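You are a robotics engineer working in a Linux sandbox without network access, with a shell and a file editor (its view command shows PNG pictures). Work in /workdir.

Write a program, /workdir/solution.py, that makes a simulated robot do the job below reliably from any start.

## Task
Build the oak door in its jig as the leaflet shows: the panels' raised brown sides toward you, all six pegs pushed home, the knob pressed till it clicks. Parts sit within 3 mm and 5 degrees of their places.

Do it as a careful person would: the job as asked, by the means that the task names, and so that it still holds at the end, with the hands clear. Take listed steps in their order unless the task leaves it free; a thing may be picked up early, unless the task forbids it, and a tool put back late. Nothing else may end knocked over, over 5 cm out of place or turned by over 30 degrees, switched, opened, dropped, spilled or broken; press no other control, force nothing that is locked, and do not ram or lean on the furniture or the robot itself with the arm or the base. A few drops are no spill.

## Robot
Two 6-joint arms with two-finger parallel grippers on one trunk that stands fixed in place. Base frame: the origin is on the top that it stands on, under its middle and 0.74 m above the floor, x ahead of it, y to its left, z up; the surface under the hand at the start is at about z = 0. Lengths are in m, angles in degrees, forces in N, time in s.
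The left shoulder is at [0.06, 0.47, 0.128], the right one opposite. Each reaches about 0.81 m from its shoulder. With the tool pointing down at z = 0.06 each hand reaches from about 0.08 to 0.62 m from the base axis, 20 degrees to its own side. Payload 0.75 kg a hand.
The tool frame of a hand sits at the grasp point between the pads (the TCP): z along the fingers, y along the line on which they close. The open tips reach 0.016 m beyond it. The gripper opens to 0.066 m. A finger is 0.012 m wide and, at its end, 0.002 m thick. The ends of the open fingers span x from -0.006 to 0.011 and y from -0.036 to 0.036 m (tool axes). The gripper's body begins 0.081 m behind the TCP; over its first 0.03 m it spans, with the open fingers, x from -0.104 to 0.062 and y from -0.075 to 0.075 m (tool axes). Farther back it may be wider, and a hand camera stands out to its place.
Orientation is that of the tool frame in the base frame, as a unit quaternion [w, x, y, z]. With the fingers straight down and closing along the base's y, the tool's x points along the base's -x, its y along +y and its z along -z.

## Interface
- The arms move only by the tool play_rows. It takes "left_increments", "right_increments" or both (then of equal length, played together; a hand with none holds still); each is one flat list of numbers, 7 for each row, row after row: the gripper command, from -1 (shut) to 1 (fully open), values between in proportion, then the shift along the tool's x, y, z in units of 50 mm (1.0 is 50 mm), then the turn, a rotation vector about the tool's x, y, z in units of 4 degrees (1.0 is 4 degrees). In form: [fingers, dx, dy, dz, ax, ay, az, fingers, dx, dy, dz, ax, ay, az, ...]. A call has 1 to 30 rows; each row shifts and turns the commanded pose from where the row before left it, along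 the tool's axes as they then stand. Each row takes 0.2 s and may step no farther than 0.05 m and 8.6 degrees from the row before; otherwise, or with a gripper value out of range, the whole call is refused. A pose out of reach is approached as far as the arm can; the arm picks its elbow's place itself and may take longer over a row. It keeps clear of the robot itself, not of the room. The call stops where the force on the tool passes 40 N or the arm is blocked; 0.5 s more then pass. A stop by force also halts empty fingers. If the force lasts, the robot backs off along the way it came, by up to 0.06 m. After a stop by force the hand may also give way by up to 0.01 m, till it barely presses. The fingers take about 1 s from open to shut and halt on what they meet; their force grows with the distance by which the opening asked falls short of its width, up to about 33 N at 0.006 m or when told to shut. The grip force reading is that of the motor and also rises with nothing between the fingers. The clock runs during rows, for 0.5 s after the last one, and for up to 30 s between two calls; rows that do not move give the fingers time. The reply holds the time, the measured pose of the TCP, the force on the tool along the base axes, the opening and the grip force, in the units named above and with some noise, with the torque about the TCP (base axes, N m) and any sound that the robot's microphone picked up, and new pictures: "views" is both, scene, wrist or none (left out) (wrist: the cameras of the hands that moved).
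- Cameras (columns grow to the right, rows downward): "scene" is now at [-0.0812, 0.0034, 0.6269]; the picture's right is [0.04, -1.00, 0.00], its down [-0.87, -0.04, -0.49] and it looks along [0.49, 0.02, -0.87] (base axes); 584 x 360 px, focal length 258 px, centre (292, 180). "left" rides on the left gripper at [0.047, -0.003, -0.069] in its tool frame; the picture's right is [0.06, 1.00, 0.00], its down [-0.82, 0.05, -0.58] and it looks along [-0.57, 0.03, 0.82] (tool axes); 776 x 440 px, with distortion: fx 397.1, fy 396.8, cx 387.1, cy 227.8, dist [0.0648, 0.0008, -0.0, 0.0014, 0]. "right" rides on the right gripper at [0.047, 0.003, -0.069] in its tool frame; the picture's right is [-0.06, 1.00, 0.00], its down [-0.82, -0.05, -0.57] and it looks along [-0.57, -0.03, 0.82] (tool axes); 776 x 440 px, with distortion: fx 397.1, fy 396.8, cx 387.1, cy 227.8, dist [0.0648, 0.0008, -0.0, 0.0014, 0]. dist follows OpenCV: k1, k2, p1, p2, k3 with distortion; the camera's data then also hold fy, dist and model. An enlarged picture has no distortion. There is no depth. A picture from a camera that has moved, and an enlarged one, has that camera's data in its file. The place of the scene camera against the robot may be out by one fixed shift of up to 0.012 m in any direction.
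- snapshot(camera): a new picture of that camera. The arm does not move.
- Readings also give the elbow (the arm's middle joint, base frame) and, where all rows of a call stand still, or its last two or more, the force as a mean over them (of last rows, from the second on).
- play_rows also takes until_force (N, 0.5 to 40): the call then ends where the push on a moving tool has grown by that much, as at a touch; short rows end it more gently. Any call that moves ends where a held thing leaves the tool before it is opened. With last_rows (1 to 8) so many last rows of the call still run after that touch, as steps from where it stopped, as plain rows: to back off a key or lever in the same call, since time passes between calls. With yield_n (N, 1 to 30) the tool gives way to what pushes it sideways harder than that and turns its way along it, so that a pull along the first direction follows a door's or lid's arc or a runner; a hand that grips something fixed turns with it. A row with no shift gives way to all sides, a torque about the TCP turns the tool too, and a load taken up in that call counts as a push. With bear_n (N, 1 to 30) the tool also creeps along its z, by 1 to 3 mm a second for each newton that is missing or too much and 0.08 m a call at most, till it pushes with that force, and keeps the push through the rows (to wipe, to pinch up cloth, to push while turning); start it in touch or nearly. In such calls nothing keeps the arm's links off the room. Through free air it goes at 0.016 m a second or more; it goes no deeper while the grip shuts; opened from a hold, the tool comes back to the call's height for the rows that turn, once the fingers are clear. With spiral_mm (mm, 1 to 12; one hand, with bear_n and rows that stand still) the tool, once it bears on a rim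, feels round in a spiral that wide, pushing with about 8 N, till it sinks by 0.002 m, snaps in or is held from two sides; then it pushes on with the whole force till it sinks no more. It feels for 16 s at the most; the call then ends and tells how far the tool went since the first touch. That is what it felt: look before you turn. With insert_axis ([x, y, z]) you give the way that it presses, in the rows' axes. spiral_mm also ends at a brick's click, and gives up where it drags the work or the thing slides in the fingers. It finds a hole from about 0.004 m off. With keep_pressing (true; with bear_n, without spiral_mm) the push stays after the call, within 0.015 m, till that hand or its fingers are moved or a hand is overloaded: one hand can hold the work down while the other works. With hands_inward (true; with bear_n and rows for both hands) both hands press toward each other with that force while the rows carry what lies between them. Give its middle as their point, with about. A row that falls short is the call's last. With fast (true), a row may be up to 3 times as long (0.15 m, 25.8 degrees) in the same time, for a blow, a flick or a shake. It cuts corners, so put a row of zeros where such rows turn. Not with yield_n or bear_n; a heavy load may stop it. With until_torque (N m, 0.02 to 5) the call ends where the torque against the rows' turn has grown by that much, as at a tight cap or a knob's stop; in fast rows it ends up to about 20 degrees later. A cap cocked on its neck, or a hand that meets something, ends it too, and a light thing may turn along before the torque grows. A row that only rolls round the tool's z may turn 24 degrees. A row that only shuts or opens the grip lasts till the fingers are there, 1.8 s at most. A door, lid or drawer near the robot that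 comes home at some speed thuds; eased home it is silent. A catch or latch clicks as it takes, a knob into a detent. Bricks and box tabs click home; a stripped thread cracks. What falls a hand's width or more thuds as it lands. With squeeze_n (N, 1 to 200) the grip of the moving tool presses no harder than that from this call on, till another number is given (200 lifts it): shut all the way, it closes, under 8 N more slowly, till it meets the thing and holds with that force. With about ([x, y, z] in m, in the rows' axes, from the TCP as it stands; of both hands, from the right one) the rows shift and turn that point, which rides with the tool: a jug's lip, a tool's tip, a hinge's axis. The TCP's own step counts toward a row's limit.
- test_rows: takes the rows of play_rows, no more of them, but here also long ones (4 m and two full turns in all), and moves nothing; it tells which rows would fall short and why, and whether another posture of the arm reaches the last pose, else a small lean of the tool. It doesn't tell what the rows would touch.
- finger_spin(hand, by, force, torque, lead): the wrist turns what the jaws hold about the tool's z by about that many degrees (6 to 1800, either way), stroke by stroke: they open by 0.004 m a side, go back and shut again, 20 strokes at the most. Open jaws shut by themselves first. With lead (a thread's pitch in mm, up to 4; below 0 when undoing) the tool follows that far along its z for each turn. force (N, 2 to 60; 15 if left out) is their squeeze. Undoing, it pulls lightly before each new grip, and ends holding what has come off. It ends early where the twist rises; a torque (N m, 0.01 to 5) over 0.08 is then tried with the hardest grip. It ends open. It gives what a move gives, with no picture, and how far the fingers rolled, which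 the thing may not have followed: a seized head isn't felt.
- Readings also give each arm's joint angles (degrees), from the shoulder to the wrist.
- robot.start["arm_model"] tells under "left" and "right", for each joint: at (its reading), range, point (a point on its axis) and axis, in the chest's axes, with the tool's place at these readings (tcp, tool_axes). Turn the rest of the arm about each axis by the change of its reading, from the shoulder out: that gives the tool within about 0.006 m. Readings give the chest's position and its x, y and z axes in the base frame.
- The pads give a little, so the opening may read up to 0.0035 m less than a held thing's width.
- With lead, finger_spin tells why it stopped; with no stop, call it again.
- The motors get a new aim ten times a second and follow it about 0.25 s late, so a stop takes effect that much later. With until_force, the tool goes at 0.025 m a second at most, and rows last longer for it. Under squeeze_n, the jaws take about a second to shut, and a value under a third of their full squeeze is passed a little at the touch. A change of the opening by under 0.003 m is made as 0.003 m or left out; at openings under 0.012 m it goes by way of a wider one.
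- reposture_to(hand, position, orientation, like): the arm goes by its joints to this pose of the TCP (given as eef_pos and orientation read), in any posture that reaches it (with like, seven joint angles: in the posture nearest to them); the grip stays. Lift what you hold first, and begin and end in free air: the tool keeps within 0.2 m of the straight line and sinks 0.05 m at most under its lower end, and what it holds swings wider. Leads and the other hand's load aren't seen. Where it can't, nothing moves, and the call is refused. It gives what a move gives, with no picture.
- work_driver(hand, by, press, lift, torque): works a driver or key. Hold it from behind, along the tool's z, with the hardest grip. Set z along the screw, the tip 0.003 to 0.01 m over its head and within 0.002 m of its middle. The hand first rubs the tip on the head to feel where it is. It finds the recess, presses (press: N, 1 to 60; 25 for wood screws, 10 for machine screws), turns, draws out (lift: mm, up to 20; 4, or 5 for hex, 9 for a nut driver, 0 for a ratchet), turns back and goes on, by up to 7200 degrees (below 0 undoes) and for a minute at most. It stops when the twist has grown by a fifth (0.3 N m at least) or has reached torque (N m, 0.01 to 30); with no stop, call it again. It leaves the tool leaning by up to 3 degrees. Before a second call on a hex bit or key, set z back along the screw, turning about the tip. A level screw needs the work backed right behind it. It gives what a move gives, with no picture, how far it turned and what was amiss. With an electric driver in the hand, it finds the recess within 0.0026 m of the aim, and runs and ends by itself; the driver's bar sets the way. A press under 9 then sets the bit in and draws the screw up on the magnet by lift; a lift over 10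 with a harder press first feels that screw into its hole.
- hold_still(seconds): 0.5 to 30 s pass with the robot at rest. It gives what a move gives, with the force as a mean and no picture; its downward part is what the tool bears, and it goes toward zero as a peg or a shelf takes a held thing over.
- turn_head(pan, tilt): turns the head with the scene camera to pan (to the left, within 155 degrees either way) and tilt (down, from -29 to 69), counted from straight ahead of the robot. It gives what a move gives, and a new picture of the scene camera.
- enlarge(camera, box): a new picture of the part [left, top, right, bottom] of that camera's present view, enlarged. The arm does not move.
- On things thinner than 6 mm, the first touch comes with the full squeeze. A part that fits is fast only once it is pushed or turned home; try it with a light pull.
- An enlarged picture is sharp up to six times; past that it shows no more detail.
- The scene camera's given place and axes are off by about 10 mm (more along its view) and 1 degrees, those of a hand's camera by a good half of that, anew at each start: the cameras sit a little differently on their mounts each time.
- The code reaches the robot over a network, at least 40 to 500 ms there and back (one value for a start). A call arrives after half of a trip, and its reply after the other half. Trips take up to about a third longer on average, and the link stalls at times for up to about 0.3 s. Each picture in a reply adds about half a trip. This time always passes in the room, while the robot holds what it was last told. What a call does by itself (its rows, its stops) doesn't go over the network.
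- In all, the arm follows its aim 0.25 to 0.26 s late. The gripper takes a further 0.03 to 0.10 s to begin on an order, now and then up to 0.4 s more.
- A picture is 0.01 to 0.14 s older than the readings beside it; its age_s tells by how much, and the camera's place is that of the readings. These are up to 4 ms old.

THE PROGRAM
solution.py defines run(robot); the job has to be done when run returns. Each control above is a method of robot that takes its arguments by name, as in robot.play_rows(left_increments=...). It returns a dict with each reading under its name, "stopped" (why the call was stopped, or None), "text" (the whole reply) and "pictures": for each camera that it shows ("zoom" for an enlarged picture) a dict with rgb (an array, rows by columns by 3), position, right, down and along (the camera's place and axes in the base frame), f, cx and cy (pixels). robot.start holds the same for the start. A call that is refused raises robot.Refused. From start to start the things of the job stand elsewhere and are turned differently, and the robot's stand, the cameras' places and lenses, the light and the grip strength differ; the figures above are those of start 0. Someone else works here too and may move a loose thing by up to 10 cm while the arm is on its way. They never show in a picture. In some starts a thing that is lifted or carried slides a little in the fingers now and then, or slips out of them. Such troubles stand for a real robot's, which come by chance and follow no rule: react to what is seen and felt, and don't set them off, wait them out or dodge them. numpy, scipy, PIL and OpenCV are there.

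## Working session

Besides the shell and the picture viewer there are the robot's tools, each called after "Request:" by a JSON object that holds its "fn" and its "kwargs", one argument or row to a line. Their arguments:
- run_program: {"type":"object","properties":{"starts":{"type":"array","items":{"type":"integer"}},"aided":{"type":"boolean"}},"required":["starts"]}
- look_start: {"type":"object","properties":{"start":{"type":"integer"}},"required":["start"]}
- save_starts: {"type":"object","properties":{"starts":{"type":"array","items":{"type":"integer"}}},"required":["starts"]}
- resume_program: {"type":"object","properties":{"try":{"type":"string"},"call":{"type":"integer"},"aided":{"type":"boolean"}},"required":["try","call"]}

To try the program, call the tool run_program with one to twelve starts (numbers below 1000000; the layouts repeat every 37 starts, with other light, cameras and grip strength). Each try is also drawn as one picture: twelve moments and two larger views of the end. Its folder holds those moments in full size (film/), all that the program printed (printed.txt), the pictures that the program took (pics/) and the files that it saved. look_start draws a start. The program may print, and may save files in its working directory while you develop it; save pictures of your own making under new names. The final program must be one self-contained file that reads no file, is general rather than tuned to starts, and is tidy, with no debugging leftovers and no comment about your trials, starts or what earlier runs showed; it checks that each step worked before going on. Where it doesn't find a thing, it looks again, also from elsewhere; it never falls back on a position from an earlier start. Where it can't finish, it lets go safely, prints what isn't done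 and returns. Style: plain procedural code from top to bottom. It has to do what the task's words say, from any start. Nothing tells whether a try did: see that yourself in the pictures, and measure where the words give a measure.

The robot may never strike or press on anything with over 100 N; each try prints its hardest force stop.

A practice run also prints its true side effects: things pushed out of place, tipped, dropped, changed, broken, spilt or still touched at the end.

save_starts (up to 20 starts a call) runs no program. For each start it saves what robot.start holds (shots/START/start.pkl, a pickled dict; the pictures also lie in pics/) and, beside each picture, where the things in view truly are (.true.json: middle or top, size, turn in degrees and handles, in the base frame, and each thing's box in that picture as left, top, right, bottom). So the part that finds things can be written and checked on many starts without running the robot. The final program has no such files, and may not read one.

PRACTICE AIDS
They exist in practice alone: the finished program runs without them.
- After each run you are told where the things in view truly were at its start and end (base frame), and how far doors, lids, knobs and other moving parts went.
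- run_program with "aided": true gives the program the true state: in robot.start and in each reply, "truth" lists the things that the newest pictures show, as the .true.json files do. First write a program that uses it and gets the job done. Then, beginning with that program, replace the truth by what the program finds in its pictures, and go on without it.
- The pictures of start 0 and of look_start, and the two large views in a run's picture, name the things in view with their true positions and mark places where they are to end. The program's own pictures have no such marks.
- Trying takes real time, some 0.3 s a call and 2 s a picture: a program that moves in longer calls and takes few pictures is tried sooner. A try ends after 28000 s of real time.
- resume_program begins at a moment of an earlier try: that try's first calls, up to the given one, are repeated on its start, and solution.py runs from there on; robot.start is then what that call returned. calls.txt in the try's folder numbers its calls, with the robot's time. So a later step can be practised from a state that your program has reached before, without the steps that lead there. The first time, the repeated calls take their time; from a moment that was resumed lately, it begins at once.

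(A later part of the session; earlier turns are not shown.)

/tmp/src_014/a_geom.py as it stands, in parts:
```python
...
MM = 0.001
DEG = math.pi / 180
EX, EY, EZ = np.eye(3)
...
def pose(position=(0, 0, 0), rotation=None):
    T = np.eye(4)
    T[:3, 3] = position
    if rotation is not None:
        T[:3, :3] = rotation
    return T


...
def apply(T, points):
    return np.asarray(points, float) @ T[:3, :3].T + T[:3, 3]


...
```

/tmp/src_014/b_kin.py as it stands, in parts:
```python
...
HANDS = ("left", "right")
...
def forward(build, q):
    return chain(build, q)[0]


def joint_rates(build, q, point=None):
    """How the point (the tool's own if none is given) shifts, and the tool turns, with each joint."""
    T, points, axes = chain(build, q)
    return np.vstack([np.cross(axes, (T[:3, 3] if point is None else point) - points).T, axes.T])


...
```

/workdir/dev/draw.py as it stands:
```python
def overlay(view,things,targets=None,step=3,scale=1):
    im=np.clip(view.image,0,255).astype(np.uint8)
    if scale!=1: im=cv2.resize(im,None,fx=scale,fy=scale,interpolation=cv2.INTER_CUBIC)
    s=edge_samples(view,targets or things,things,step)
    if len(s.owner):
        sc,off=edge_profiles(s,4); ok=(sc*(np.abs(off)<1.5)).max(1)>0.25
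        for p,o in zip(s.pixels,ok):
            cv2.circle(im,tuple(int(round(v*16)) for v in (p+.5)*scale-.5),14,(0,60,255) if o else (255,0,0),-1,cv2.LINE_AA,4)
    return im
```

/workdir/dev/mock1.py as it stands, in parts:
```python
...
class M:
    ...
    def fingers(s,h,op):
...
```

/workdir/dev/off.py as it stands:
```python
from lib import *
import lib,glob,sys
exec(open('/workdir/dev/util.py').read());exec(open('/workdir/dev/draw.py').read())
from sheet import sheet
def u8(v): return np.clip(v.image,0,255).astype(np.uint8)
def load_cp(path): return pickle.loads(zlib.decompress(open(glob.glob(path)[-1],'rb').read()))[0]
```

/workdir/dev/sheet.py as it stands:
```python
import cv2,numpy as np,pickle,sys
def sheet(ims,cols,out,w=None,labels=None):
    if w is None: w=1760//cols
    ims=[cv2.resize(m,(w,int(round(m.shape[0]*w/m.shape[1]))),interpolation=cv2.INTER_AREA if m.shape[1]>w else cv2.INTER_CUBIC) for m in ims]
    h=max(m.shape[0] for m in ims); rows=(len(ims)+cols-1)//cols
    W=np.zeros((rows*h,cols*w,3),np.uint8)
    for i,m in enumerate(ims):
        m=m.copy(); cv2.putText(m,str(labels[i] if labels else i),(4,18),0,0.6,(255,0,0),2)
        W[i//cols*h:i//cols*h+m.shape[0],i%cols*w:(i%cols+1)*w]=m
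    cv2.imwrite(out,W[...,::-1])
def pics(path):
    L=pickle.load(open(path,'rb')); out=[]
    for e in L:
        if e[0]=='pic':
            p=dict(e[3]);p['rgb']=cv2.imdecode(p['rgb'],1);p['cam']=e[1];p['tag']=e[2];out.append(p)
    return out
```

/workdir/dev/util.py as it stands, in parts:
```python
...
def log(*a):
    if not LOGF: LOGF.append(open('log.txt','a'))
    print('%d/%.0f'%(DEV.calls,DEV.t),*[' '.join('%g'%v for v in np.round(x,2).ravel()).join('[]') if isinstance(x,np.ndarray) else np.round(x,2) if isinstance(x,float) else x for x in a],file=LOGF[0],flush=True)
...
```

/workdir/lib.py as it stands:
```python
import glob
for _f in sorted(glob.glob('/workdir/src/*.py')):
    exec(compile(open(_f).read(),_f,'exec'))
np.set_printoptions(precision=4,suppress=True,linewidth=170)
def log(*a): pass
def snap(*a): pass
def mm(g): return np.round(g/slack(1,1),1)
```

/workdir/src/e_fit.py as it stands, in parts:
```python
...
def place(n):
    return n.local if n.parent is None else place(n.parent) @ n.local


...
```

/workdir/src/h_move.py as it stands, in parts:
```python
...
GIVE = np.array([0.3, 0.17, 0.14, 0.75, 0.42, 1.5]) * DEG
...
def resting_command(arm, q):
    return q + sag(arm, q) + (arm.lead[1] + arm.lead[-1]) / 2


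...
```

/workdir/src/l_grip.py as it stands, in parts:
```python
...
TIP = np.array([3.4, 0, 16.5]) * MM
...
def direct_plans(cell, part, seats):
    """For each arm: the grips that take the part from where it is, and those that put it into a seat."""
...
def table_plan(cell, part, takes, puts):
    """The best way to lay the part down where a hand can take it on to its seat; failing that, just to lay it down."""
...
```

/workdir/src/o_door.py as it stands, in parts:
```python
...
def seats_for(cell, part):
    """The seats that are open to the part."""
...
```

View /workdir/v/a.png

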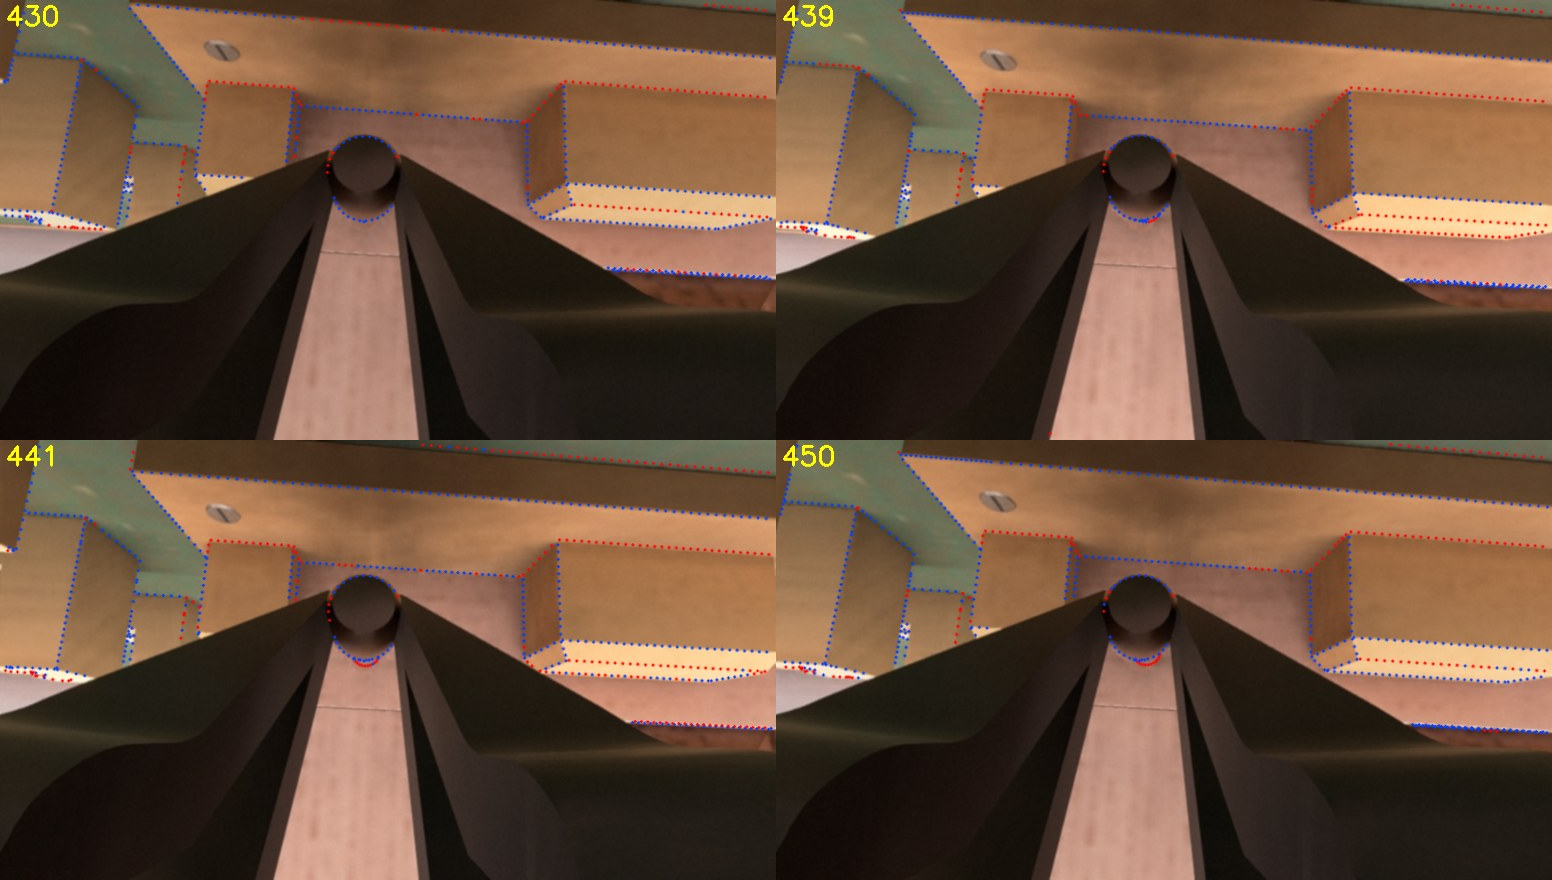

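```bash
cd /workdir && cat > dev/pushan.py <<'E'
from off import *
import re
for run,cp in (('016_start24','cp_setback_567'),('016_start14','cp_setback_787'),('016_start19','cp_setback_502')):
    cell=load_cp(f'runs/{run}/{cp}.bin');M={m[0]:m for m in pickle.load(open(f'runs/{run}/moves.pkl','rb'))}
    L=[(int(l.split('/')[0]),int(l.split()[2])) for l in open(f'runs/{run}/log.txt') if ' push ' in l and 'SET' not in l]
    want={'016_start24':(532,533,534,564,565),'016_start14':(760,762,767,781,783),'016_start19':(472,474)}[run]
    for c,F in L:
        if c not in want: continue
        _,h,q0,q1,cmd,ft,mass,lead=M[c];arm=cell.arms[h];arm.load=None;arm.lead=lead
        T=forward(arm.build,q1);J=joint_rates(arm.build,q1,apply(T,TIP))[:3]
        bend=GIVE*(F*EX@J);defl=cmd[-1]-resting_command(arm,q1)
        print(c,F,'bend',np.round(bend/DEG,1),'defl',np.round(defl/DEG,1),'dq',np.round((q1-q0)/DEG,1),'dz',np.round(J[2]*(q1-q0)/MM,0))
    print(' half',np.round((lead[1]-lead[-1])/2/DEG,2),'q',np.round(q1/DEG))
E
./py 100 dev/pushan.py
```

```text
532 8 bend [ 1.6 -0.  -0.1  0.8  0.1  0. ] defl [ 1.3  0.2 -0.2  1.4 -0.2  0.1] dq [-0.1 -0.1  0.1  2.1  1.  -1.6] dz [ 0.  2. -1.  3. -1. -0.]
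533 13 bend [ 2.5 -0.1 -0.1  1.3  0.2  0. ] defl [ 2.5  0.3 -0.8  1.7 -0.1  0.1] dq [ 0.1 -0.  -0.2 -0.1  0.1  0.6] dz [-0.  0.  1. -0. -0.  0.]
534 18 bend [ 3.5 -0.1 -0.1  1.8  0.3  0. ] defl [ 3.6  0.2 -0.8  2.3 -0.3  0.2] dq [ 0.1  0.1 -0.3 -0.3  0.3  0.1] dz [-0. -1.  2. -0. -0.  0.]
564 8 bend [ 1.5 -0.  -0.1  0.8  0.1  0. ] defl [ 1.1  0.1 -0.4  1.5 -0.1 -0.4] dq [ 0.1 -0.1 -0.5  1.5  1.5 -1.4] dz [-0.  1.  4.  2. -2. -0.]
565 13 bend [ 2.5 -0.1 -0.1  1.3  0.2  0. ] defl [ 2.5  0.1 -0.4  1.5 -0.6 -0.2] dq [ 0.1  0.2 -0.9 -0.1  0.7  0.7] dz [-0. -3.  7. -0. -1.  0.]
 half [0.3  1.29 0.6  0.22 0.11 0.4 ] q [-77.  55.  46.  37.  47.  81.]
760 8 bend [ 1.7  0.  -0.  -0.1  0.5  0. ] defl [ 1.7  0.6 -0.4 -0.3  1.   0.7] dq [-0.   0.4 -0.8  0.   1.1 -0.3] dz [ 0. -5.  6.  0.  1. -0.]
762 18 bend [ 3.8  0.  -0.  -0.2  1.1  0. ] defl [ 4.1  0.8 -0.4 -0.3  1.2  0.9] dq [ 0.   0.1 -0.1  0.5  0.1 -0.7] dz [-0. -1.  1.  1.  0. -0.]
767 30 bend [ 6.4  0.1 -0.  -0.4  1.7 -0. ] defl [ 6.8  0.9 -0.1  0.   1.2 -0.4] dq [-0.   0.2 -0.4 -0.6  0.2  1. ] dz [ 0. -2.  4. -1.  0.  0.]
781 8 bend [ 1.7  0.  -0.  -0.1  0.4 -0. ] defl [ 1.4  0.  -0.1 -1.3  0.8  0.3] dq [ 0.6 -0.4  0.9  1.3  0.2 -1.1] dz [-0.  5. -7.  3.  0. -0.]
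783 18 bend [ 3.8  0.  -0.  -0.1  1.  -0. ] defl [ 4.   0.2  0.7  0.5  0.5 -0.5] dq [ 0.3  1.3 -2.6 -1.4 -0.6  2. ] dz [ -0. -18.  22.  -3.  -0.   0.]
 half [0.26 1.07 0.69 0.33 0.24 0.42] q [-78.  62.  31.  94.  39.  -9.]
472 8 bend [ 1.2 -0.  -0.1  0.9  0.1 -0. ] defl [ 1.   0.4 -0.4  0.9  0.4 -0.2] dq [ 0.2 -0.1 -0.7 -0.1  1.   0.5] dz [ 0.  1.  4. -0.  1. -0.]
474 18 bend [ 2.6 -0.1 -0.2  1.9  0.1 -0. ] defl [ 2.7  0.5 -0.8  1.8  0.2  0.3] dq [ 0.2 -0.  -0.2  0.  -0.1  0. ] dz [ 0.  0.  1.  0. -0. -0.]
 half [0.14 0.91 0.55 0.28 0.3  0.23] q [ -77.   40.   74.   47.   64. -102.]
```

```bash
cd /workdir
cat > /tmp/t.py <<'E'
from off import *
import time
for cp in ('016_start18/cp_setback_702','016_start19/cp_setback_736'):
    cell=load_cp(f'runs/{cp}.bin')
    for part in [p for p in cell.pegs+[cell.knob] if not p.done]:
        t=time.time();seats=seats_for(cell,part);takes,puts=direct_plans(cell,part,seats)
        ang=lambda k:round(math.degrees(math.asin(part.grips[k].pose[0,2])))
        print(part.name,np.round(place(part)[:3,3]/MM),'take',{h:sorted({ang(k) for k in takes[h]}) for h in HANDS},'\n   put',{h:sorted({ang(k) for k in puts[h]}) for h in HANDS},[np.round(s.poses[0][1:3,3]/MM) for s in seats],round(time.time()-t))
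        t=time.time();p=table_plan(cell,part,takes,puts);print('   table',p and p.merit,round(time.time()-t))
E
./py 400 /tmp/t.py
```

```text
peg 6 [231. 388.  30.] take {'left': [], 'right': []} 
   put {'left': [17, 25, 33, 41, 49, 57], 'right': [9, 17, 25, 33, 41, 49, 57, 65, 73, 81, 89]} [array([-172.,  199.])] 1
   table None 10
knob [321. 387.  30.] take {'left': [-15, -7, 1, 9, 17, 25, 33], 'right': []} 
   put {'left': [25, 33, 41, 49, 57, 65], 'right': [-7, 1, 9, 17, 25, 33, 41, 49, 57, 65, 73, 81, 89]} [array([-94., 207.])] 1
   table 2.4999738691432003 13
peg 4 [275. 450.  30.] take {'left': [], 'right': []} 
   put {'left': [9, 17, 25, 33, 41, 49, 57, 65, 73, 81, 89], 'right': [9, 17, 25, 33, 41, 49, 57, 65, 73, 81, 89]} [array([296.,  40.]), array([-19., 199.]), array([296., 199.])] 2
   table None 10
peg 5 [275. 495.  30.] take {'left': [], 'right': []} 
   put {'left': [9, 17, 25, 33, 41, 49, 57, 65, 73, 81, 89], 'right': [9, 17, 25, 33, 41, 49, 57, 65, 73, 81, 89]} [array([296.,  40.]), array([-19., 199.]), array([296., 199.])] 2
   table None 11
peg 6 [274. 540.  30.] take {'left': [1, 9, 17], 'right': []} 
   put {'left': [9, 17, 25, 33, 41, 49, 57, 65, 73, 81, 89], 'right': [9, 17, 25, 33, 41, 49, 57, 65, 73, 81, 89]} [array([296.,  40.]), array([-19., 199.]), array([296., 199.])] 2
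   table 2.456957137136585 11
knob [363. 542.  30.] take {'left': [-15, -7, 1, 9, 17, 25, 33, 41], 'right': []} 
   put {'left': [-7, 1, 9, 17, 25, 33, 41, 49, 57, 65, 73, 81, 89], 'right': [9, 17, 25, 33, 41, 49, 57, 65, 73, 81, 89]} [array([ 59., 207.])] 1
   table 2.4999924363736223 18
```

```bash
cd /workdir && ./py 60 - <<'E'
import pickle
R=pickle.load(open('runs/015_start24/tests.pkl','rb'));print(len(R))
import collections,re
c=collections.Counter(re.sub(r'[\d.]+','N',re.sub(r'row [\d, ]+','row K',r['text']))[:420] for h,w,r in R)
for t,n in c.most_common(3): print(n,t)
print([r for h,w,r in R if 'short' in r['text']][3])
E
grep -n "test_rows" -B12 -A3 dev/exp2.py | head -40 | cut -c1-220
```

```text
700
635 every row is in reach
24 left hand would fall short: row K(row K: the arm would meet the robot's body; short by N m and N degrees; no clear posture reaches the last pose from here)
20 right hand would fall short: row K(row K: the arm would meet the robot's body; short by N m and N degrees; no clear posture reaches the last pose from here)
{'stopped': None, 'text': "left hand would fall short: row 22, 23 (row 22: the arm would meet the robot's body; short by 0.005 m and 1.0 degrees; no clear posture reaches the last pose from here)", 'left hand would fall short': "row 22, 23 (row 22: the arm would meet the robot's body; short by 0.005 m and 1.0 degrees; no clear posture reaches the last pose from here)", 'truth': [{'name': 'plain door stile', 'centre': [0.45, 0.17, 0.031], 'size': [0.36, 0.019, 0.045], 'yaw': -90.0, 'tilt': 0, 'foot_top_z': [0.008, 0.053]}, {'name': 'knob stile', 'centre': [0.51, 0.17, 0.031], 'size': [0.36, 0.045, 0.019], 'yaw': -90.0, 'tilt': 90, 'foot_top_z': [0.008, 0.053]}, {'name': 'end rail', 'centre': [0.194, -0.085, 0.01], 'size': [0.045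, 0.019, 0.181], 'yaw': 23.0, 'tilt': 90, 'foot_top_z': [0.0, 0.019]}, {'name': 'double-grooved rail', 'centre': [0.187, -0.257, 0.01], 'size': [0.045, 0.019, 0.181], 'yaw': -29.0, 'tilt': 90, 'foot_top_z': [0.0, 0.019]}, {'name': 'end rail', 'centre': [0.487, -0.264, 0.01], 'size': [0.045, 0.019, 0.181], 'yaw': 44.0, 'tilt': 90, 'foot_top_z': [0.0, 0.019]}, {'name': 'raised door panel', 'centre': [0.358, -0.35, 0.08], 'size': [0.128, 0.014, 0.141], 'yaw': -90.0, 'tilt': 0, 'foot_top_z': [0.009, 0.15]}, {'name': 'raised door panel', 'centre': [0.433, -0.35, 0.08], 'size': [0.128, 0.014, 0.141], 'yaw': -90.0, 'tilt': 0, 'foot_top_z': [0.009, 0.15]}, {'name': 'walnut peg', 'centre': [0.277, 0.248, 0.03], 'size': [0.015, 0.015, 0.042], 'yaw': -90.0, 'tilt': 92, 'foot_top_z': [0.021, 0.038]}, {'name': 'walnut peg', 'centre': [0.277, 0.292, 0.03], 'size': [0.015, 0.015, 0.042], 'yaw': -90.0, 'tilt': 92, 'foot_top_z': [0.021, 0.038]}, {'name': 'walnut peg', 'centre': [0.277, 0.338, 0.03], 'size': [0.015, 0.015, 0.042], 'yaw': -90.0, 'tilt': 92, 'foot_top_z': [0.021, 0.038]}, {'name': 'walnut peg', 'centre': [0.277, 0.383, 0.03], 'size': [0.015, 0.015, 0.042], 'yaw': -90.0, 'tilt': 92, 'foot_top_z': [0.021, 0.038]}, {'name': 'walnut peg', 'centre': [0.367, 0.247, 0.03], 'size': [0.015, 0.015, 0.042], 'yaw': -90.0, 'tilt': 92, 'foot_top_z': [0.021, 0.038]}, {'name': 'walnut peg', 'centre': [0.367, 0.293, 0.03], 'size': [0.015, 0.015, 0.042], 'yaw': -90.0, 'tilt': 92, 'foot_top_z': [0.021, 0.038]}, {'name': 'door knob', 'centre': [0.356, 0.383, 0.029], 'size': [0.026, 0.026, 0.037], 'yaw': -90.0, 'tilt': 96, 'foot_top_z': [0.014, 0.044]}]}
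27-            v=look(cell,arm);z=wrist_view(cell,arm,t,zoom);views+=[frozen(v),frozen(z)];log('view',hand,along)
28-        park(cell,arm)
29-    dump('geo',cell=cell,views=views)
30-    rnd=np.random.default_rng(0);R=[]
31-    for k in range(700):
32-        arm=cell.arms[HANDS[k%2]]
33-        while True:
34-            q=rnd.uniform([-110,-60,105,-150,12,-170],[110,45,165,150,122,170])*DEG
35-            T=forward(IDEAL[arm.hand],q)
36-            if T[2,3]>0.02 and T[2,2]<0.3 and T[0,3]>0.0: break
37-        q0=posture(IDEAL[arm.hand],arm.aim,-1)
38-        way=[q0+(q-q0)*(1-(1-(i+1)/24)**1.5) for i in range(24)]
39:        try: r=cell.robot.test_rows(**{arm.hand+'_increments':rows_along(arm,way)})
40-        except robot.Refused as e: r={'text':'REF '+str(e)}
41-        R.append((arm.hand,np.array(way),{k:v for k,v in r.items() if k!='pictures'}))
42-    pickle.dump(R,open('tests.pkl','wb'))
```

```bash
cd /workdir; wc -l src/*.py; ls dev runs | head -120
```

```text
    74 src/a_geom.py
   107 src/b_kin.py
    74 src/c_shapes.py
   102 src/d_kit.py
   244 src/e_fit.py
    86 src/f_body.py
   124 src/g_plan.py
   253 src/h_move.py
   204 src/i_see.py
   118 src/j_survey.py
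   263 src/k_seek.py
   266 src/l_grip.py
   204 src/m_take.py
   166 src/n_seat.py
   157 src/o_door.py
    87 src/z_main.py
  2529 total
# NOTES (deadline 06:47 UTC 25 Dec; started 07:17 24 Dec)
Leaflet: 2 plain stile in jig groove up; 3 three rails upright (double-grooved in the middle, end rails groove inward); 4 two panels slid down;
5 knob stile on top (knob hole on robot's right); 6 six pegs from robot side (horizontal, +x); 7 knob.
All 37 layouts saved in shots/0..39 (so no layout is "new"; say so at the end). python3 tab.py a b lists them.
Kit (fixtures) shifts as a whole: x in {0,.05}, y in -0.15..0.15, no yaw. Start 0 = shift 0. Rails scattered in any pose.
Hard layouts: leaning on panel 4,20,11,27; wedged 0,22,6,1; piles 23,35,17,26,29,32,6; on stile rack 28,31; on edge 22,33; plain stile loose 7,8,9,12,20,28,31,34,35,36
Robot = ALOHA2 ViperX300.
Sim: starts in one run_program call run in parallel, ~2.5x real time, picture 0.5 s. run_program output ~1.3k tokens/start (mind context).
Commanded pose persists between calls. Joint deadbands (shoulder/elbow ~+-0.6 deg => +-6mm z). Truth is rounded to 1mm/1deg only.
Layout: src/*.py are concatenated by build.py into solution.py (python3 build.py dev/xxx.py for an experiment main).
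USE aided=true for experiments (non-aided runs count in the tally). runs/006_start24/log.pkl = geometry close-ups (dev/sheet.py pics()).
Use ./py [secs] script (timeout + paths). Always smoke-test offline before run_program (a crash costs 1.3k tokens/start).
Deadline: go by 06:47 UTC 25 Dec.
dev:
arm1.py
arm2.py
collect1.py
collect2.py
collect3.py
collect4.py
draw.py
exp1.py
exp2.py
fing.py
fing2.py
geo1.py
geo2.py
geo3.py
geo4.py
jstat.py
loc2.py
mock0.py
mock1.py
off.py
pgeo.py
pushan.py
rel.py
resume.py
selfc.py
sheet.py
simple.py
snaps.py
util.py

runs:
002_start1
004_start0
005_start0
005_start1
005_start2
006_start24
007_start14
007_start16
007_start18
007_start19
007_start24
007_start3
008_start14
008_start16
008_start18
008_start24
008_start3
009_start18
009_start24
010_start18
010_start24
011_start17
011_start22
011_start28
011_start4
012_start14
012_start16
012_start18
012_start24
013_start24
014_start14
014_start16
014_start18
014_start24
015_start24
016_start14
016_start16
016_start18
016_start19
016_start24
016_start3
```

```bash
cd /workdir; cat src/g_plan.py src/h_move.py
```

```text
# ---------------------------------------------------------------- finding a way
# A space is what one arm has to keep clear of, with the fingers' opening and the points of what they carry.

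JOINT_REACH = np.array([0.7, 0.7, 0.5, 0.3, 0.3, 0.15])


def space_of(arm, things, opening=OPEN, load=None):
    return Record(build=arm.build, shoulder=SHOULDER[arm.hand], barred=arm.barred, boxes=boxes_of(things),
                  balls=hand_balls(opening), load=np.zeros((0, 3)) if load is None else load)


def mount_gaps(shoulder, points):
    """How far the points are outside the zone round an arm's mount, from which the robot keeps its hand."""
    p = points - shoulder * (1, 1, 0)
    plate = norm_rows(np.maximum(np.abs(p + 0.018 * EX) - (0.092, 0.064, 0.061), 0))
    return np.minimum(plate, np.hypot(norm_rows(p[:, :2]), np.maximum(p[:, 2] - 0.149, 0)) - 0.009) - 0.05


def clearance(space, q, within=0.12):
    T, points, _ = chain(space.build, q)
    ends = np.vstack([np.column_stack([apply(T, space.balls[:, :3]), space.balls[:, 3]]),
                      np.column_stack([apply(T, space.load), np.zeros(len(space.load))])])
    limb = limb_balls(points)
    own = np.minimum(segment_gaps(ends[:, :3], points[1], points[2]) - 0.045,
                     segment_gaps(ends[:, :3], points[2], points[3] + 0.4 * (points[2] - points[3])) - 0.02)
    hand = len(space.balls)
    own[:hand] = np.minimum(own[:hand], mount_gaps(space.shoulder, ends[:hand, :3]))
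    return min((box_gaps(space.boxes, ends[:, :3], within) - ends[:, 3]).min(), 6 * (own - ends[:, 3]).min(),
               (box_gaps(space.boxes, limb[:, :3], within) - limb[:, 3]).min(), *[travel(q, b) - 0.03 for b in space.barred])


def segment_gaps(points, a, b):
    t = np.clip((points - a) @ (b - a) / ((b - a) @ (b - a)), 0, 1)
    return norm_rows(points - a - t[:, None] * (b - a))


def travel(a, b):
    return norm((b - a) * JOINT_REACH)


def way_clear(space, q, margin):
    """Joint sets that lead from a tight place toward the clear, by small shifts of the tool."""
    way, room = [q], clearance(space, q)
    while room < margin and len(way) < 14:
        T = forward(space.build, way[-1])
        steps = [posture(space.build, shifted(T, 0.008 * unit(d)))
                 for d in [EZ, -T[:3, 2]] + [EZ * up + rot_z(a * DEG) @ EX for up in (0.3, 1.5) for a in range(0, 360, 45)]]
        rooms = [-1 if q is None or travel(q, way[-1]) > 0.04 else clearance(space, q) - 0.0007 * (k > 0) for k, q in enumerate(steps)]
        if max(rooms) < room - 0.0003:
            break
        way.append(steps[int(np.argmax(rooms))])
        room = max(room, max(rooms))
    return way


def clear_way(space, start, goal, margin):
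    """A way that first leaves a tight start, and comes to a tight goal from the clear; or None."""
    way = joint_way(space, start, goal, margin, 0)
    if way is None:
        first, last = way_clear(space, start, margin), way_clear(space, goal, margin)
        way = joint_way(space, first[-1], last[-1], margin, 500)
        return way and first[:-1] + way + last[-2::-1]
    return way


def joint_way(space, start, goal, margin, effort):
    """Joint sets between which straight joint moves keep the margin (less near a tight start or goal), or None."""
    ends = [(q, clearance(space, q) - 0.003) for q in (start, goal)]

    def spare(q):
        return clearance(space, q) - min([margin] + [room + 0.12 * travel(q, end) for end, room in ends])

    def free_until(a, b):
        done, length = 0.0, max(travel(a, b), 1e-9)
        last = a
        while True:
            q = a + (b - a) * min(done / length, 1.0)
            room = spare(q)
            if room < 0:
                return last
            if done >= length:
                return b
            last, done = q, done + min(max(0.008, room), 0.06)

    if free_until(start, goal) is goal:
        return [start, goal]
    random = np.random.default_rng(1)
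    low = np.maximum(JOINT_LOW + 0.1, np.minimum(start, goal) - 0.9)
    high = np.minimum(JOINT_HIGH - 0.1, np.maximum(start, goal) + 0.9)
    trees = [[(start, None)], [(goal, None)]]

    def grow(tree, target):
        parent = min(tree, key=lambda twig: travel(twig[0], target))
        end = free_until(parent[0], target)
        if end is target or travel(end, parent[0]) > 0.01:
            tree.append((end, parent))
            return tree[-1]
        return None

    def root_path(twig):
        return [] if twig is None else root_path(twig[1]) + [twig[0]]

    for attempt in range(effort):
        side = attempt % 2
        target = random.uniform(low, high)
        if attempt % 8 < 4:
            target = trees[side][random.integers(len(trees[side]))][0] + random.normal(size=6) * 0.2 + (0, -0.25, -0.1, 0, 0, 0)
            target = np.clip(target, JOINT_LOW + 0.1, JOINT_HIGH - 0.1)
        first = grow(trees[side], target)
        second = first and grow(trees[1 - side], first[0])
        if second and second[0] is first[0]:
            way = root_path(first) + root_path(second)[-2::-1]
            way = way[::-1] if side else way
            for _ in range(40):
                i, j = sorted(random.choice(len(way) - 1, 2))
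                a, b = (way[k] + (way[k + 1] - way[k]) * random.uniform() * random.integers(2) for k in (i, j))
                b = way[j + 1] if random.integers(2) else b
                if i < j and free_until(a, b) is b:
                    way = way[:i + 1] + [a, b] + way[j + 1:]
                    way = way[:1] + [q for before, q in zip(way, way[1:]) if travel(before, q) > 1e-6]
            return way
    return None


# ---------------------------------------------------------------- moving the arms
# A joint sags under weight and only starts once its command leads by its friction, so commands are given that lead.

SAG = np.array([0, 0.175, 0.08, 0.5, 0.3, 0]) * DEG
GIVE = np.array([0.3, 0.17, 0.14, 0.75, 0.42, 1.5]) * DEG
FRICTION = np.array([0.14, 0.8, 0.32, 0.15, 0.22, 0.19]) * DEG
LANDING = np.array([0.45, 0.55, 0.35]) * MM
PARK = {"left": np.array([10, -28, 105, 0, 95, 0]) * DEG, "right": np.array([-10, -28, 105, 0, 95, 0]) * DEG}


class Setback(Exception):
    """A step did not go as planned."""


def new_arm(hand, start):
    wrist = node(np.eye(4))
    tool = node(pose((0, 0, HAND_LENGTH)), wrist)
    q = read_joints(start, hand)
    given = inv(forward(IDEAL[hand], q)) @ camera_pose(start["pictures"][hand])
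    fingers = {side: [thing(hand + " finger", s, np.eye(4), tool) for s in FINGERS[side]] for side in (-1, 1)}
    limbs = [thing(hand + " limb", LIMB, np.eye(4)) for _ in range(2)]
    return Record(hand=hand, build=build_of(hand), wrist=wrist, tool=tool, given_mount=given, camera=node(given, tool),
                  fingers=fingers, limbs=limbs, parts=fingers[-1] + fingers[1] + limbs + [thing(hand + " palm", PALM, np.eye(4), tool)],
                  q=q, aim=read_pose(start, hand), lead={1: FRICTION.copy(), -1: -FRICTION}, grip=1.0, opening=OPEN,
                  force=np.zeros(3), load=None, hold=None, barred=[], sightings=[], mount_sightings=[], known=False,
                  errors=np.zeros(18), doubt=None,
                  pedestal=thing("pedestal", PEDESTAL, pose(SHOULDER[hand] * (1, 1, 0), rot_y(-90 * DEG))))


def new_cell(robot):
    arms = {hand: new_arm(hand, robot.start) for hand in HANDS}
    cell = Record(robot=robot, arms=arms, fixtures=[], parts=[], rails=[], ghosts=[], leaflet=None, clicks=0, cleared=False,
                  random=np.random.default_rng(5), frame=[thing("post", POST, np.eye(4))] + [arm.pedestal for arm in arms.values()])
    take_readings(cell, robot.start)
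    return cell


def pose_arm(arm):
    """Set the arm's nodes to its readings."""
    T, points, axes = chain(arm.build, arm.q)
    arm.wrist.local = T @ inv(arm.tool.local)
    for side, parts in arm.fingers.items():
        for part in parts:
            part.local = pose((0, side * arm.opening / 2, 0))
    for limb, a, b in zip(arm.limbs, points[1:3], points[2:4]):
        limb.local = frame(a, axes[1], b - a)


def take_readings(cell, reply):
    cell.clicks += any(line.startswith("heard") and "click" in line for line in reply["text"].splitlines())
    for hand, arm in cell.arms.items():
        arm.q, arm.opening = read_joints(reply, hand), reply[hand + "_opening"]
        arm.force = np.array(reply[hand + "_ft_force"])
        pose_arm(arm)


def scene_of(cell):
    return cell.fixtures + cell.parts + cell.frame + ([cell.leaflet] if cell.leaflet else [])


def robot_of(cell):
    return [part for arm in cell.arms.values() for part in arm.parts]


def other_arm(cell, arm):
    return cell.arms[OTHER[arm.hand]]


def sag(arm, q):
    return -SAG * weight_torques(arm.build, q, arm.load.mass if arm.load else 0.0)


def resting_command(arm, q):
    return q + sag(arm, q) + (arm.lead[1] + arm.lead[-1]) / 2


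def command_afresh(cell, arm):
    """Tell the arm to stay where it is, so that its commanded pose is known again."""
    q = resting_command(arm, arm.q)
    T = forward(IDEAL[arm.hand], q)
    x, y, z, w = Rotation.from_matrix(T[:3, :3]).as_quat().tolist()
    try:
        take_readings(cell, cell.robot.reposture_to(hand=arm.hand, position=T[:3, 3].tolist(), orientation=[w, x, y, z],
                                                    like=np.insert(q * MIRROR[arm.hand] / DEG, 2, 0).tolist()))
        arm.aim = T
    except cell.robot.Refused:
        arm.aim = forward(IDEAL[arm.hand], arm.q)


def play(cell, arm, commands):
    """Play joint commands as rows. Raises a Setback where the robot stops them."""
    aims = [arm.aim]
    for q in commands:
        T, before = forward(IDEAL[arm.hand], q), aims[-1]
        step = gap(before, T)
        count = 1 + int(max(norm(step[:3]) / 0.048, norm(step[3:]) / (8.4 * DEG)))
        aims += [nudged(before, step * (k + 1) / count) for k in range(count)]
    for first in range(0, len(aims) - 1, 30):
        batch = aims[first:first + 31]
        rows = []
        for a, b in zip(batch, batch[1:]):
            step = inv(a) @ b
            rows += [arm.grip] + (step[:3, 3] / 0.05).tolist() + (rotvec(step) / (4 * DEG)).tolist()
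        reply = cell.robot.play_rows(**{arm.hand + "_increments": rows}, views="none")
        arm.aim = batch[-1]
        take_readings(cell, reply)
        if reply["stopped"]:
            command_afresh(cell, arm)
            raise Setback("the %s arm was stopped: %s" % (arm.hand, reply["stopped"]))


def paced(way, pace):
    """The way cut into rows of at most pace, eased in and out."""
    lengths = [max(travel(a, b), 0.3 * (norm((b - a)[3:]) + 0.7 * norm((b - a)[:3]))) for a, b in zip(way, way[1:])]
    marks = np.r_[0, np.cumsum(lengths)]
    count = int(marks[-1] / pace + 2)
    speeds = np.minimum(1, np.minimum(np.arange(count) + 1, count - np.arange(count)) / 2.5)
    at = np.cumsum(speeds) / speeds.sum() * marks[-1]
    return np.column_stack([np.interp(at, marks, joint) for joint in np.array(way).T])


def follow(cell, arm, way, pace=0.04, free=True, boost=0.0):
    """Go along the joint sets from where the arm is, with boost more on the commands. Gives how far the joints fell short."""
    begin = arm.q
    rows = paced([begin] + list(way), pace)
    reached, heading, commands = begin.copy(), np.zeros(6), []
    for q in rows:
        moves = np.abs(q - reached) > 0.025 * DEG
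        heading = np.where(moves, np.sign(q - reached), heading)
        reached = np.where(moves, q, reached)
        lead = np.where(heading > 0, arm.lead[1], np.where(heading < 0, arm.lead[-1], (arm.lead[1] + arm.lead[-1]) / 2))
        commands.append(q + sag(arm, q) + lead + boost)
    play(cell, arm, commands + [commands[-1], resting_command(arm, rows[-1])])
    short = rows[-1] - arm.q
    if free and travel(rows[-1], arm.q) > 0.03:
        log("held back", rows[-1] / DEG, short / DEG)
        arm.barred.append(rows[-1])
        command_afresh(cell, arm)
        raise Setback("the %s arm was held back" % arm.hand)
    if free:
        learn_leads(arm, heading, short, np.abs(arm.q - begin) < 0.02 * DEG)
    return short


def learn_leads(arm, heading, short, stuck):
    """Mend the joints' leads by the outcome of a move through free air."""
    lesson = np.clip(np.where(stuck, short + 0.25 * FRICTION * heading, 0.6 * short), -0.6 * DEG, 0.6 * DEG)
    for side in (-1, 1):
        arm.lead[side] += lesson * np.where(heading == side, 1, np.where(heading == 0, 0, 0.3))
    middle = np.clip((arm.lead[1] + arm.lead[-1]) / 2, -1.2 * DEG, 1.2 * DEG)
    half = np.clip((arm.lead[1] - arm.lead[-1]) / 2, 0.3 * FRICTION, 2.2 * FRICTION)
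    arm.lead = {1: middle + half, -1: middle - half}


def relax(cell, arm):
    """Stop pushing on whatever the hand touches."""
    play(cell, arm, [resting_command(arm, arm.q)])


def push(cell, arm, goal, point, force):
    """Hold the tool at the goal, and make it push at the point with that force (a vector)."""
    q = posture(arm.build, goal, -2 * DEG)
    if q is None:
        raise Setback("the %s arm can't push there" % arm.hand)
    bend = GIVE * (force @ joint_rates(arm.build, q, point)[:3])
    lead = (arm.lead[1] - arm.lead[-1]) / 2 * np.clip(bend / (0.2 * DEG), -1, 1)
    play(cell, arm, [resting_command(arm, q) + bend + lead] * 2)


def line_to(arm, goal, begin=None):
    """The joint sets along the straight way of the tool to the goal, or None."""
    begin = place(arm.tool) if begin is None else begin
    step = gap(begin, goal)
    count = 1 + int(max(norm(step[:3]) / 0.008, norm(step[3:]) / (3 * DEG)))
    way = [posture(arm.build, nudged(begin, step * k / count), -2 * DEG) for k in range(count + 1)]
    if any(q is None for q in way) or np.abs(np.diff(way, axis=0)).max() > 14 * DEG:
        return None
    return way[1:]


def slide(cell, arm, goal, pace=0.012, free=True, via=None):
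    legs = [line_to(arm, goal)] if via is None else [line_to(arm, via), line_to(arm, goal, via)]
    if None in legs:
        raise Setback("the %s arm can't move straight there" % arm.hand)
    follow(cell, arm, sum(legs, []), pace, free)


def miss_of(arm, goal, point):
    """The shift at the point (given at the goal), and the turn, that the tool lacks to be at the goal."""
    T = place(arm.tool)
    return np.r_[point - apply(T @ inv(goal), point), gap(T, goal)[3:]]


def step_toward(arm, goal, point, weights):
    """The joint set for a small step to the goal. Large joints that would add more error than they mend stay at rest."""
    miss = miss_of(arm, goal, point)
    rates, best = weights @ joint_rates(arm.build, arm.q, point - miss[:3]), None
    for resting in ((), (0,), (1,), (1, 2), (0, 1), (0, 1, 2)):
        used = rates * [j not in resting for j in range(6)]
        step = np.linalg.solve(used.T @ used + 1e-5 * np.eye(6), used.T @ weights @ miss)
        cost = norm(used @ step - weights @ miss) ** 2 + sum(LANDING[j] ** 2 for j in range(3) if j not in resting)
        if best is None or cost < best[0]:
            best = cost, step
    return arm.q + best[1]


def miss_weights(lever, axis=None):
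    """Weighs a turn as the shift that it makes at that distance, and a shift along the axis lightly."""
    weights = np.diag([1.0, 1.0, 1.0, lever, lever, lever])
    if axis is not None:
        weights[:3, :3] -= 0.7 * np.outer(axis, axis)
    return weights


def home_in(cell, arm, goal, point, weights, near, tries):
    """Bring the tool to the goal in small steps, till the point (given at the goal) is that near its place."""
    for _ in range(tries):
        if norm(weights @ miss_of(arm, goal, point)) < near:
            return
        follow(cell, arm, [step_toward(arm, goal, point, weights)], 0.012)


def set_fingers(cell, arm, opening):
    arm.grip = float(np.clip(2 * opening / OPEN - 1, -1, 1))
    for _ in range(3):
        before = arm.opening
        take_readings(cell, cell.robot.play_rows(**{arm.hand + "_increments": [arm.grip, 0, 0, 0, 0, 0, 0] * 2}, views="none"))
        if abs(arm.opening - before) < 0.3 * MM or abs(arm.opening - opening) < 1 * MM:
            return


def space_for(cell, arm, without=(), opening=None):
    things = [t for t in scene_of(cell) + other_arm(cell, arm).parts if t is not arm.load and all(t is not u for u in without)]
    load = apply(inv(place(arm.tool)) @ place(arm.load), arm.load.skin) if arm.load else None
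    return space_of(arm, things, arm.opening if opening is None else opening, load)


def travel_to(cell, arm, goal):
    """Go to the joint set by a way that keeps clear of all that is known."""
    space = space_for(cell, arm)
    for margin in (0.03, 0.018) if arm.known else (0.06, 0.04):
        way = clear_way(space, arm.q, goal, margin)
        if way:
            return follow(cell, arm, way[1:], 0.03 if arm.load else 0.042)
    log("no way", arm.q / DEG, goal / DEG, clearance(space, arm.q) / MM, clearance(space, goal) / MM)
    raise Setback("the %s arm found no clear way" % arm.hand)


def park(cell, arm):
    if travel(arm.q, PARK[arm.hand]) > 0.03:
        travel_to(cell, arm, PARK[arm.hand])
```

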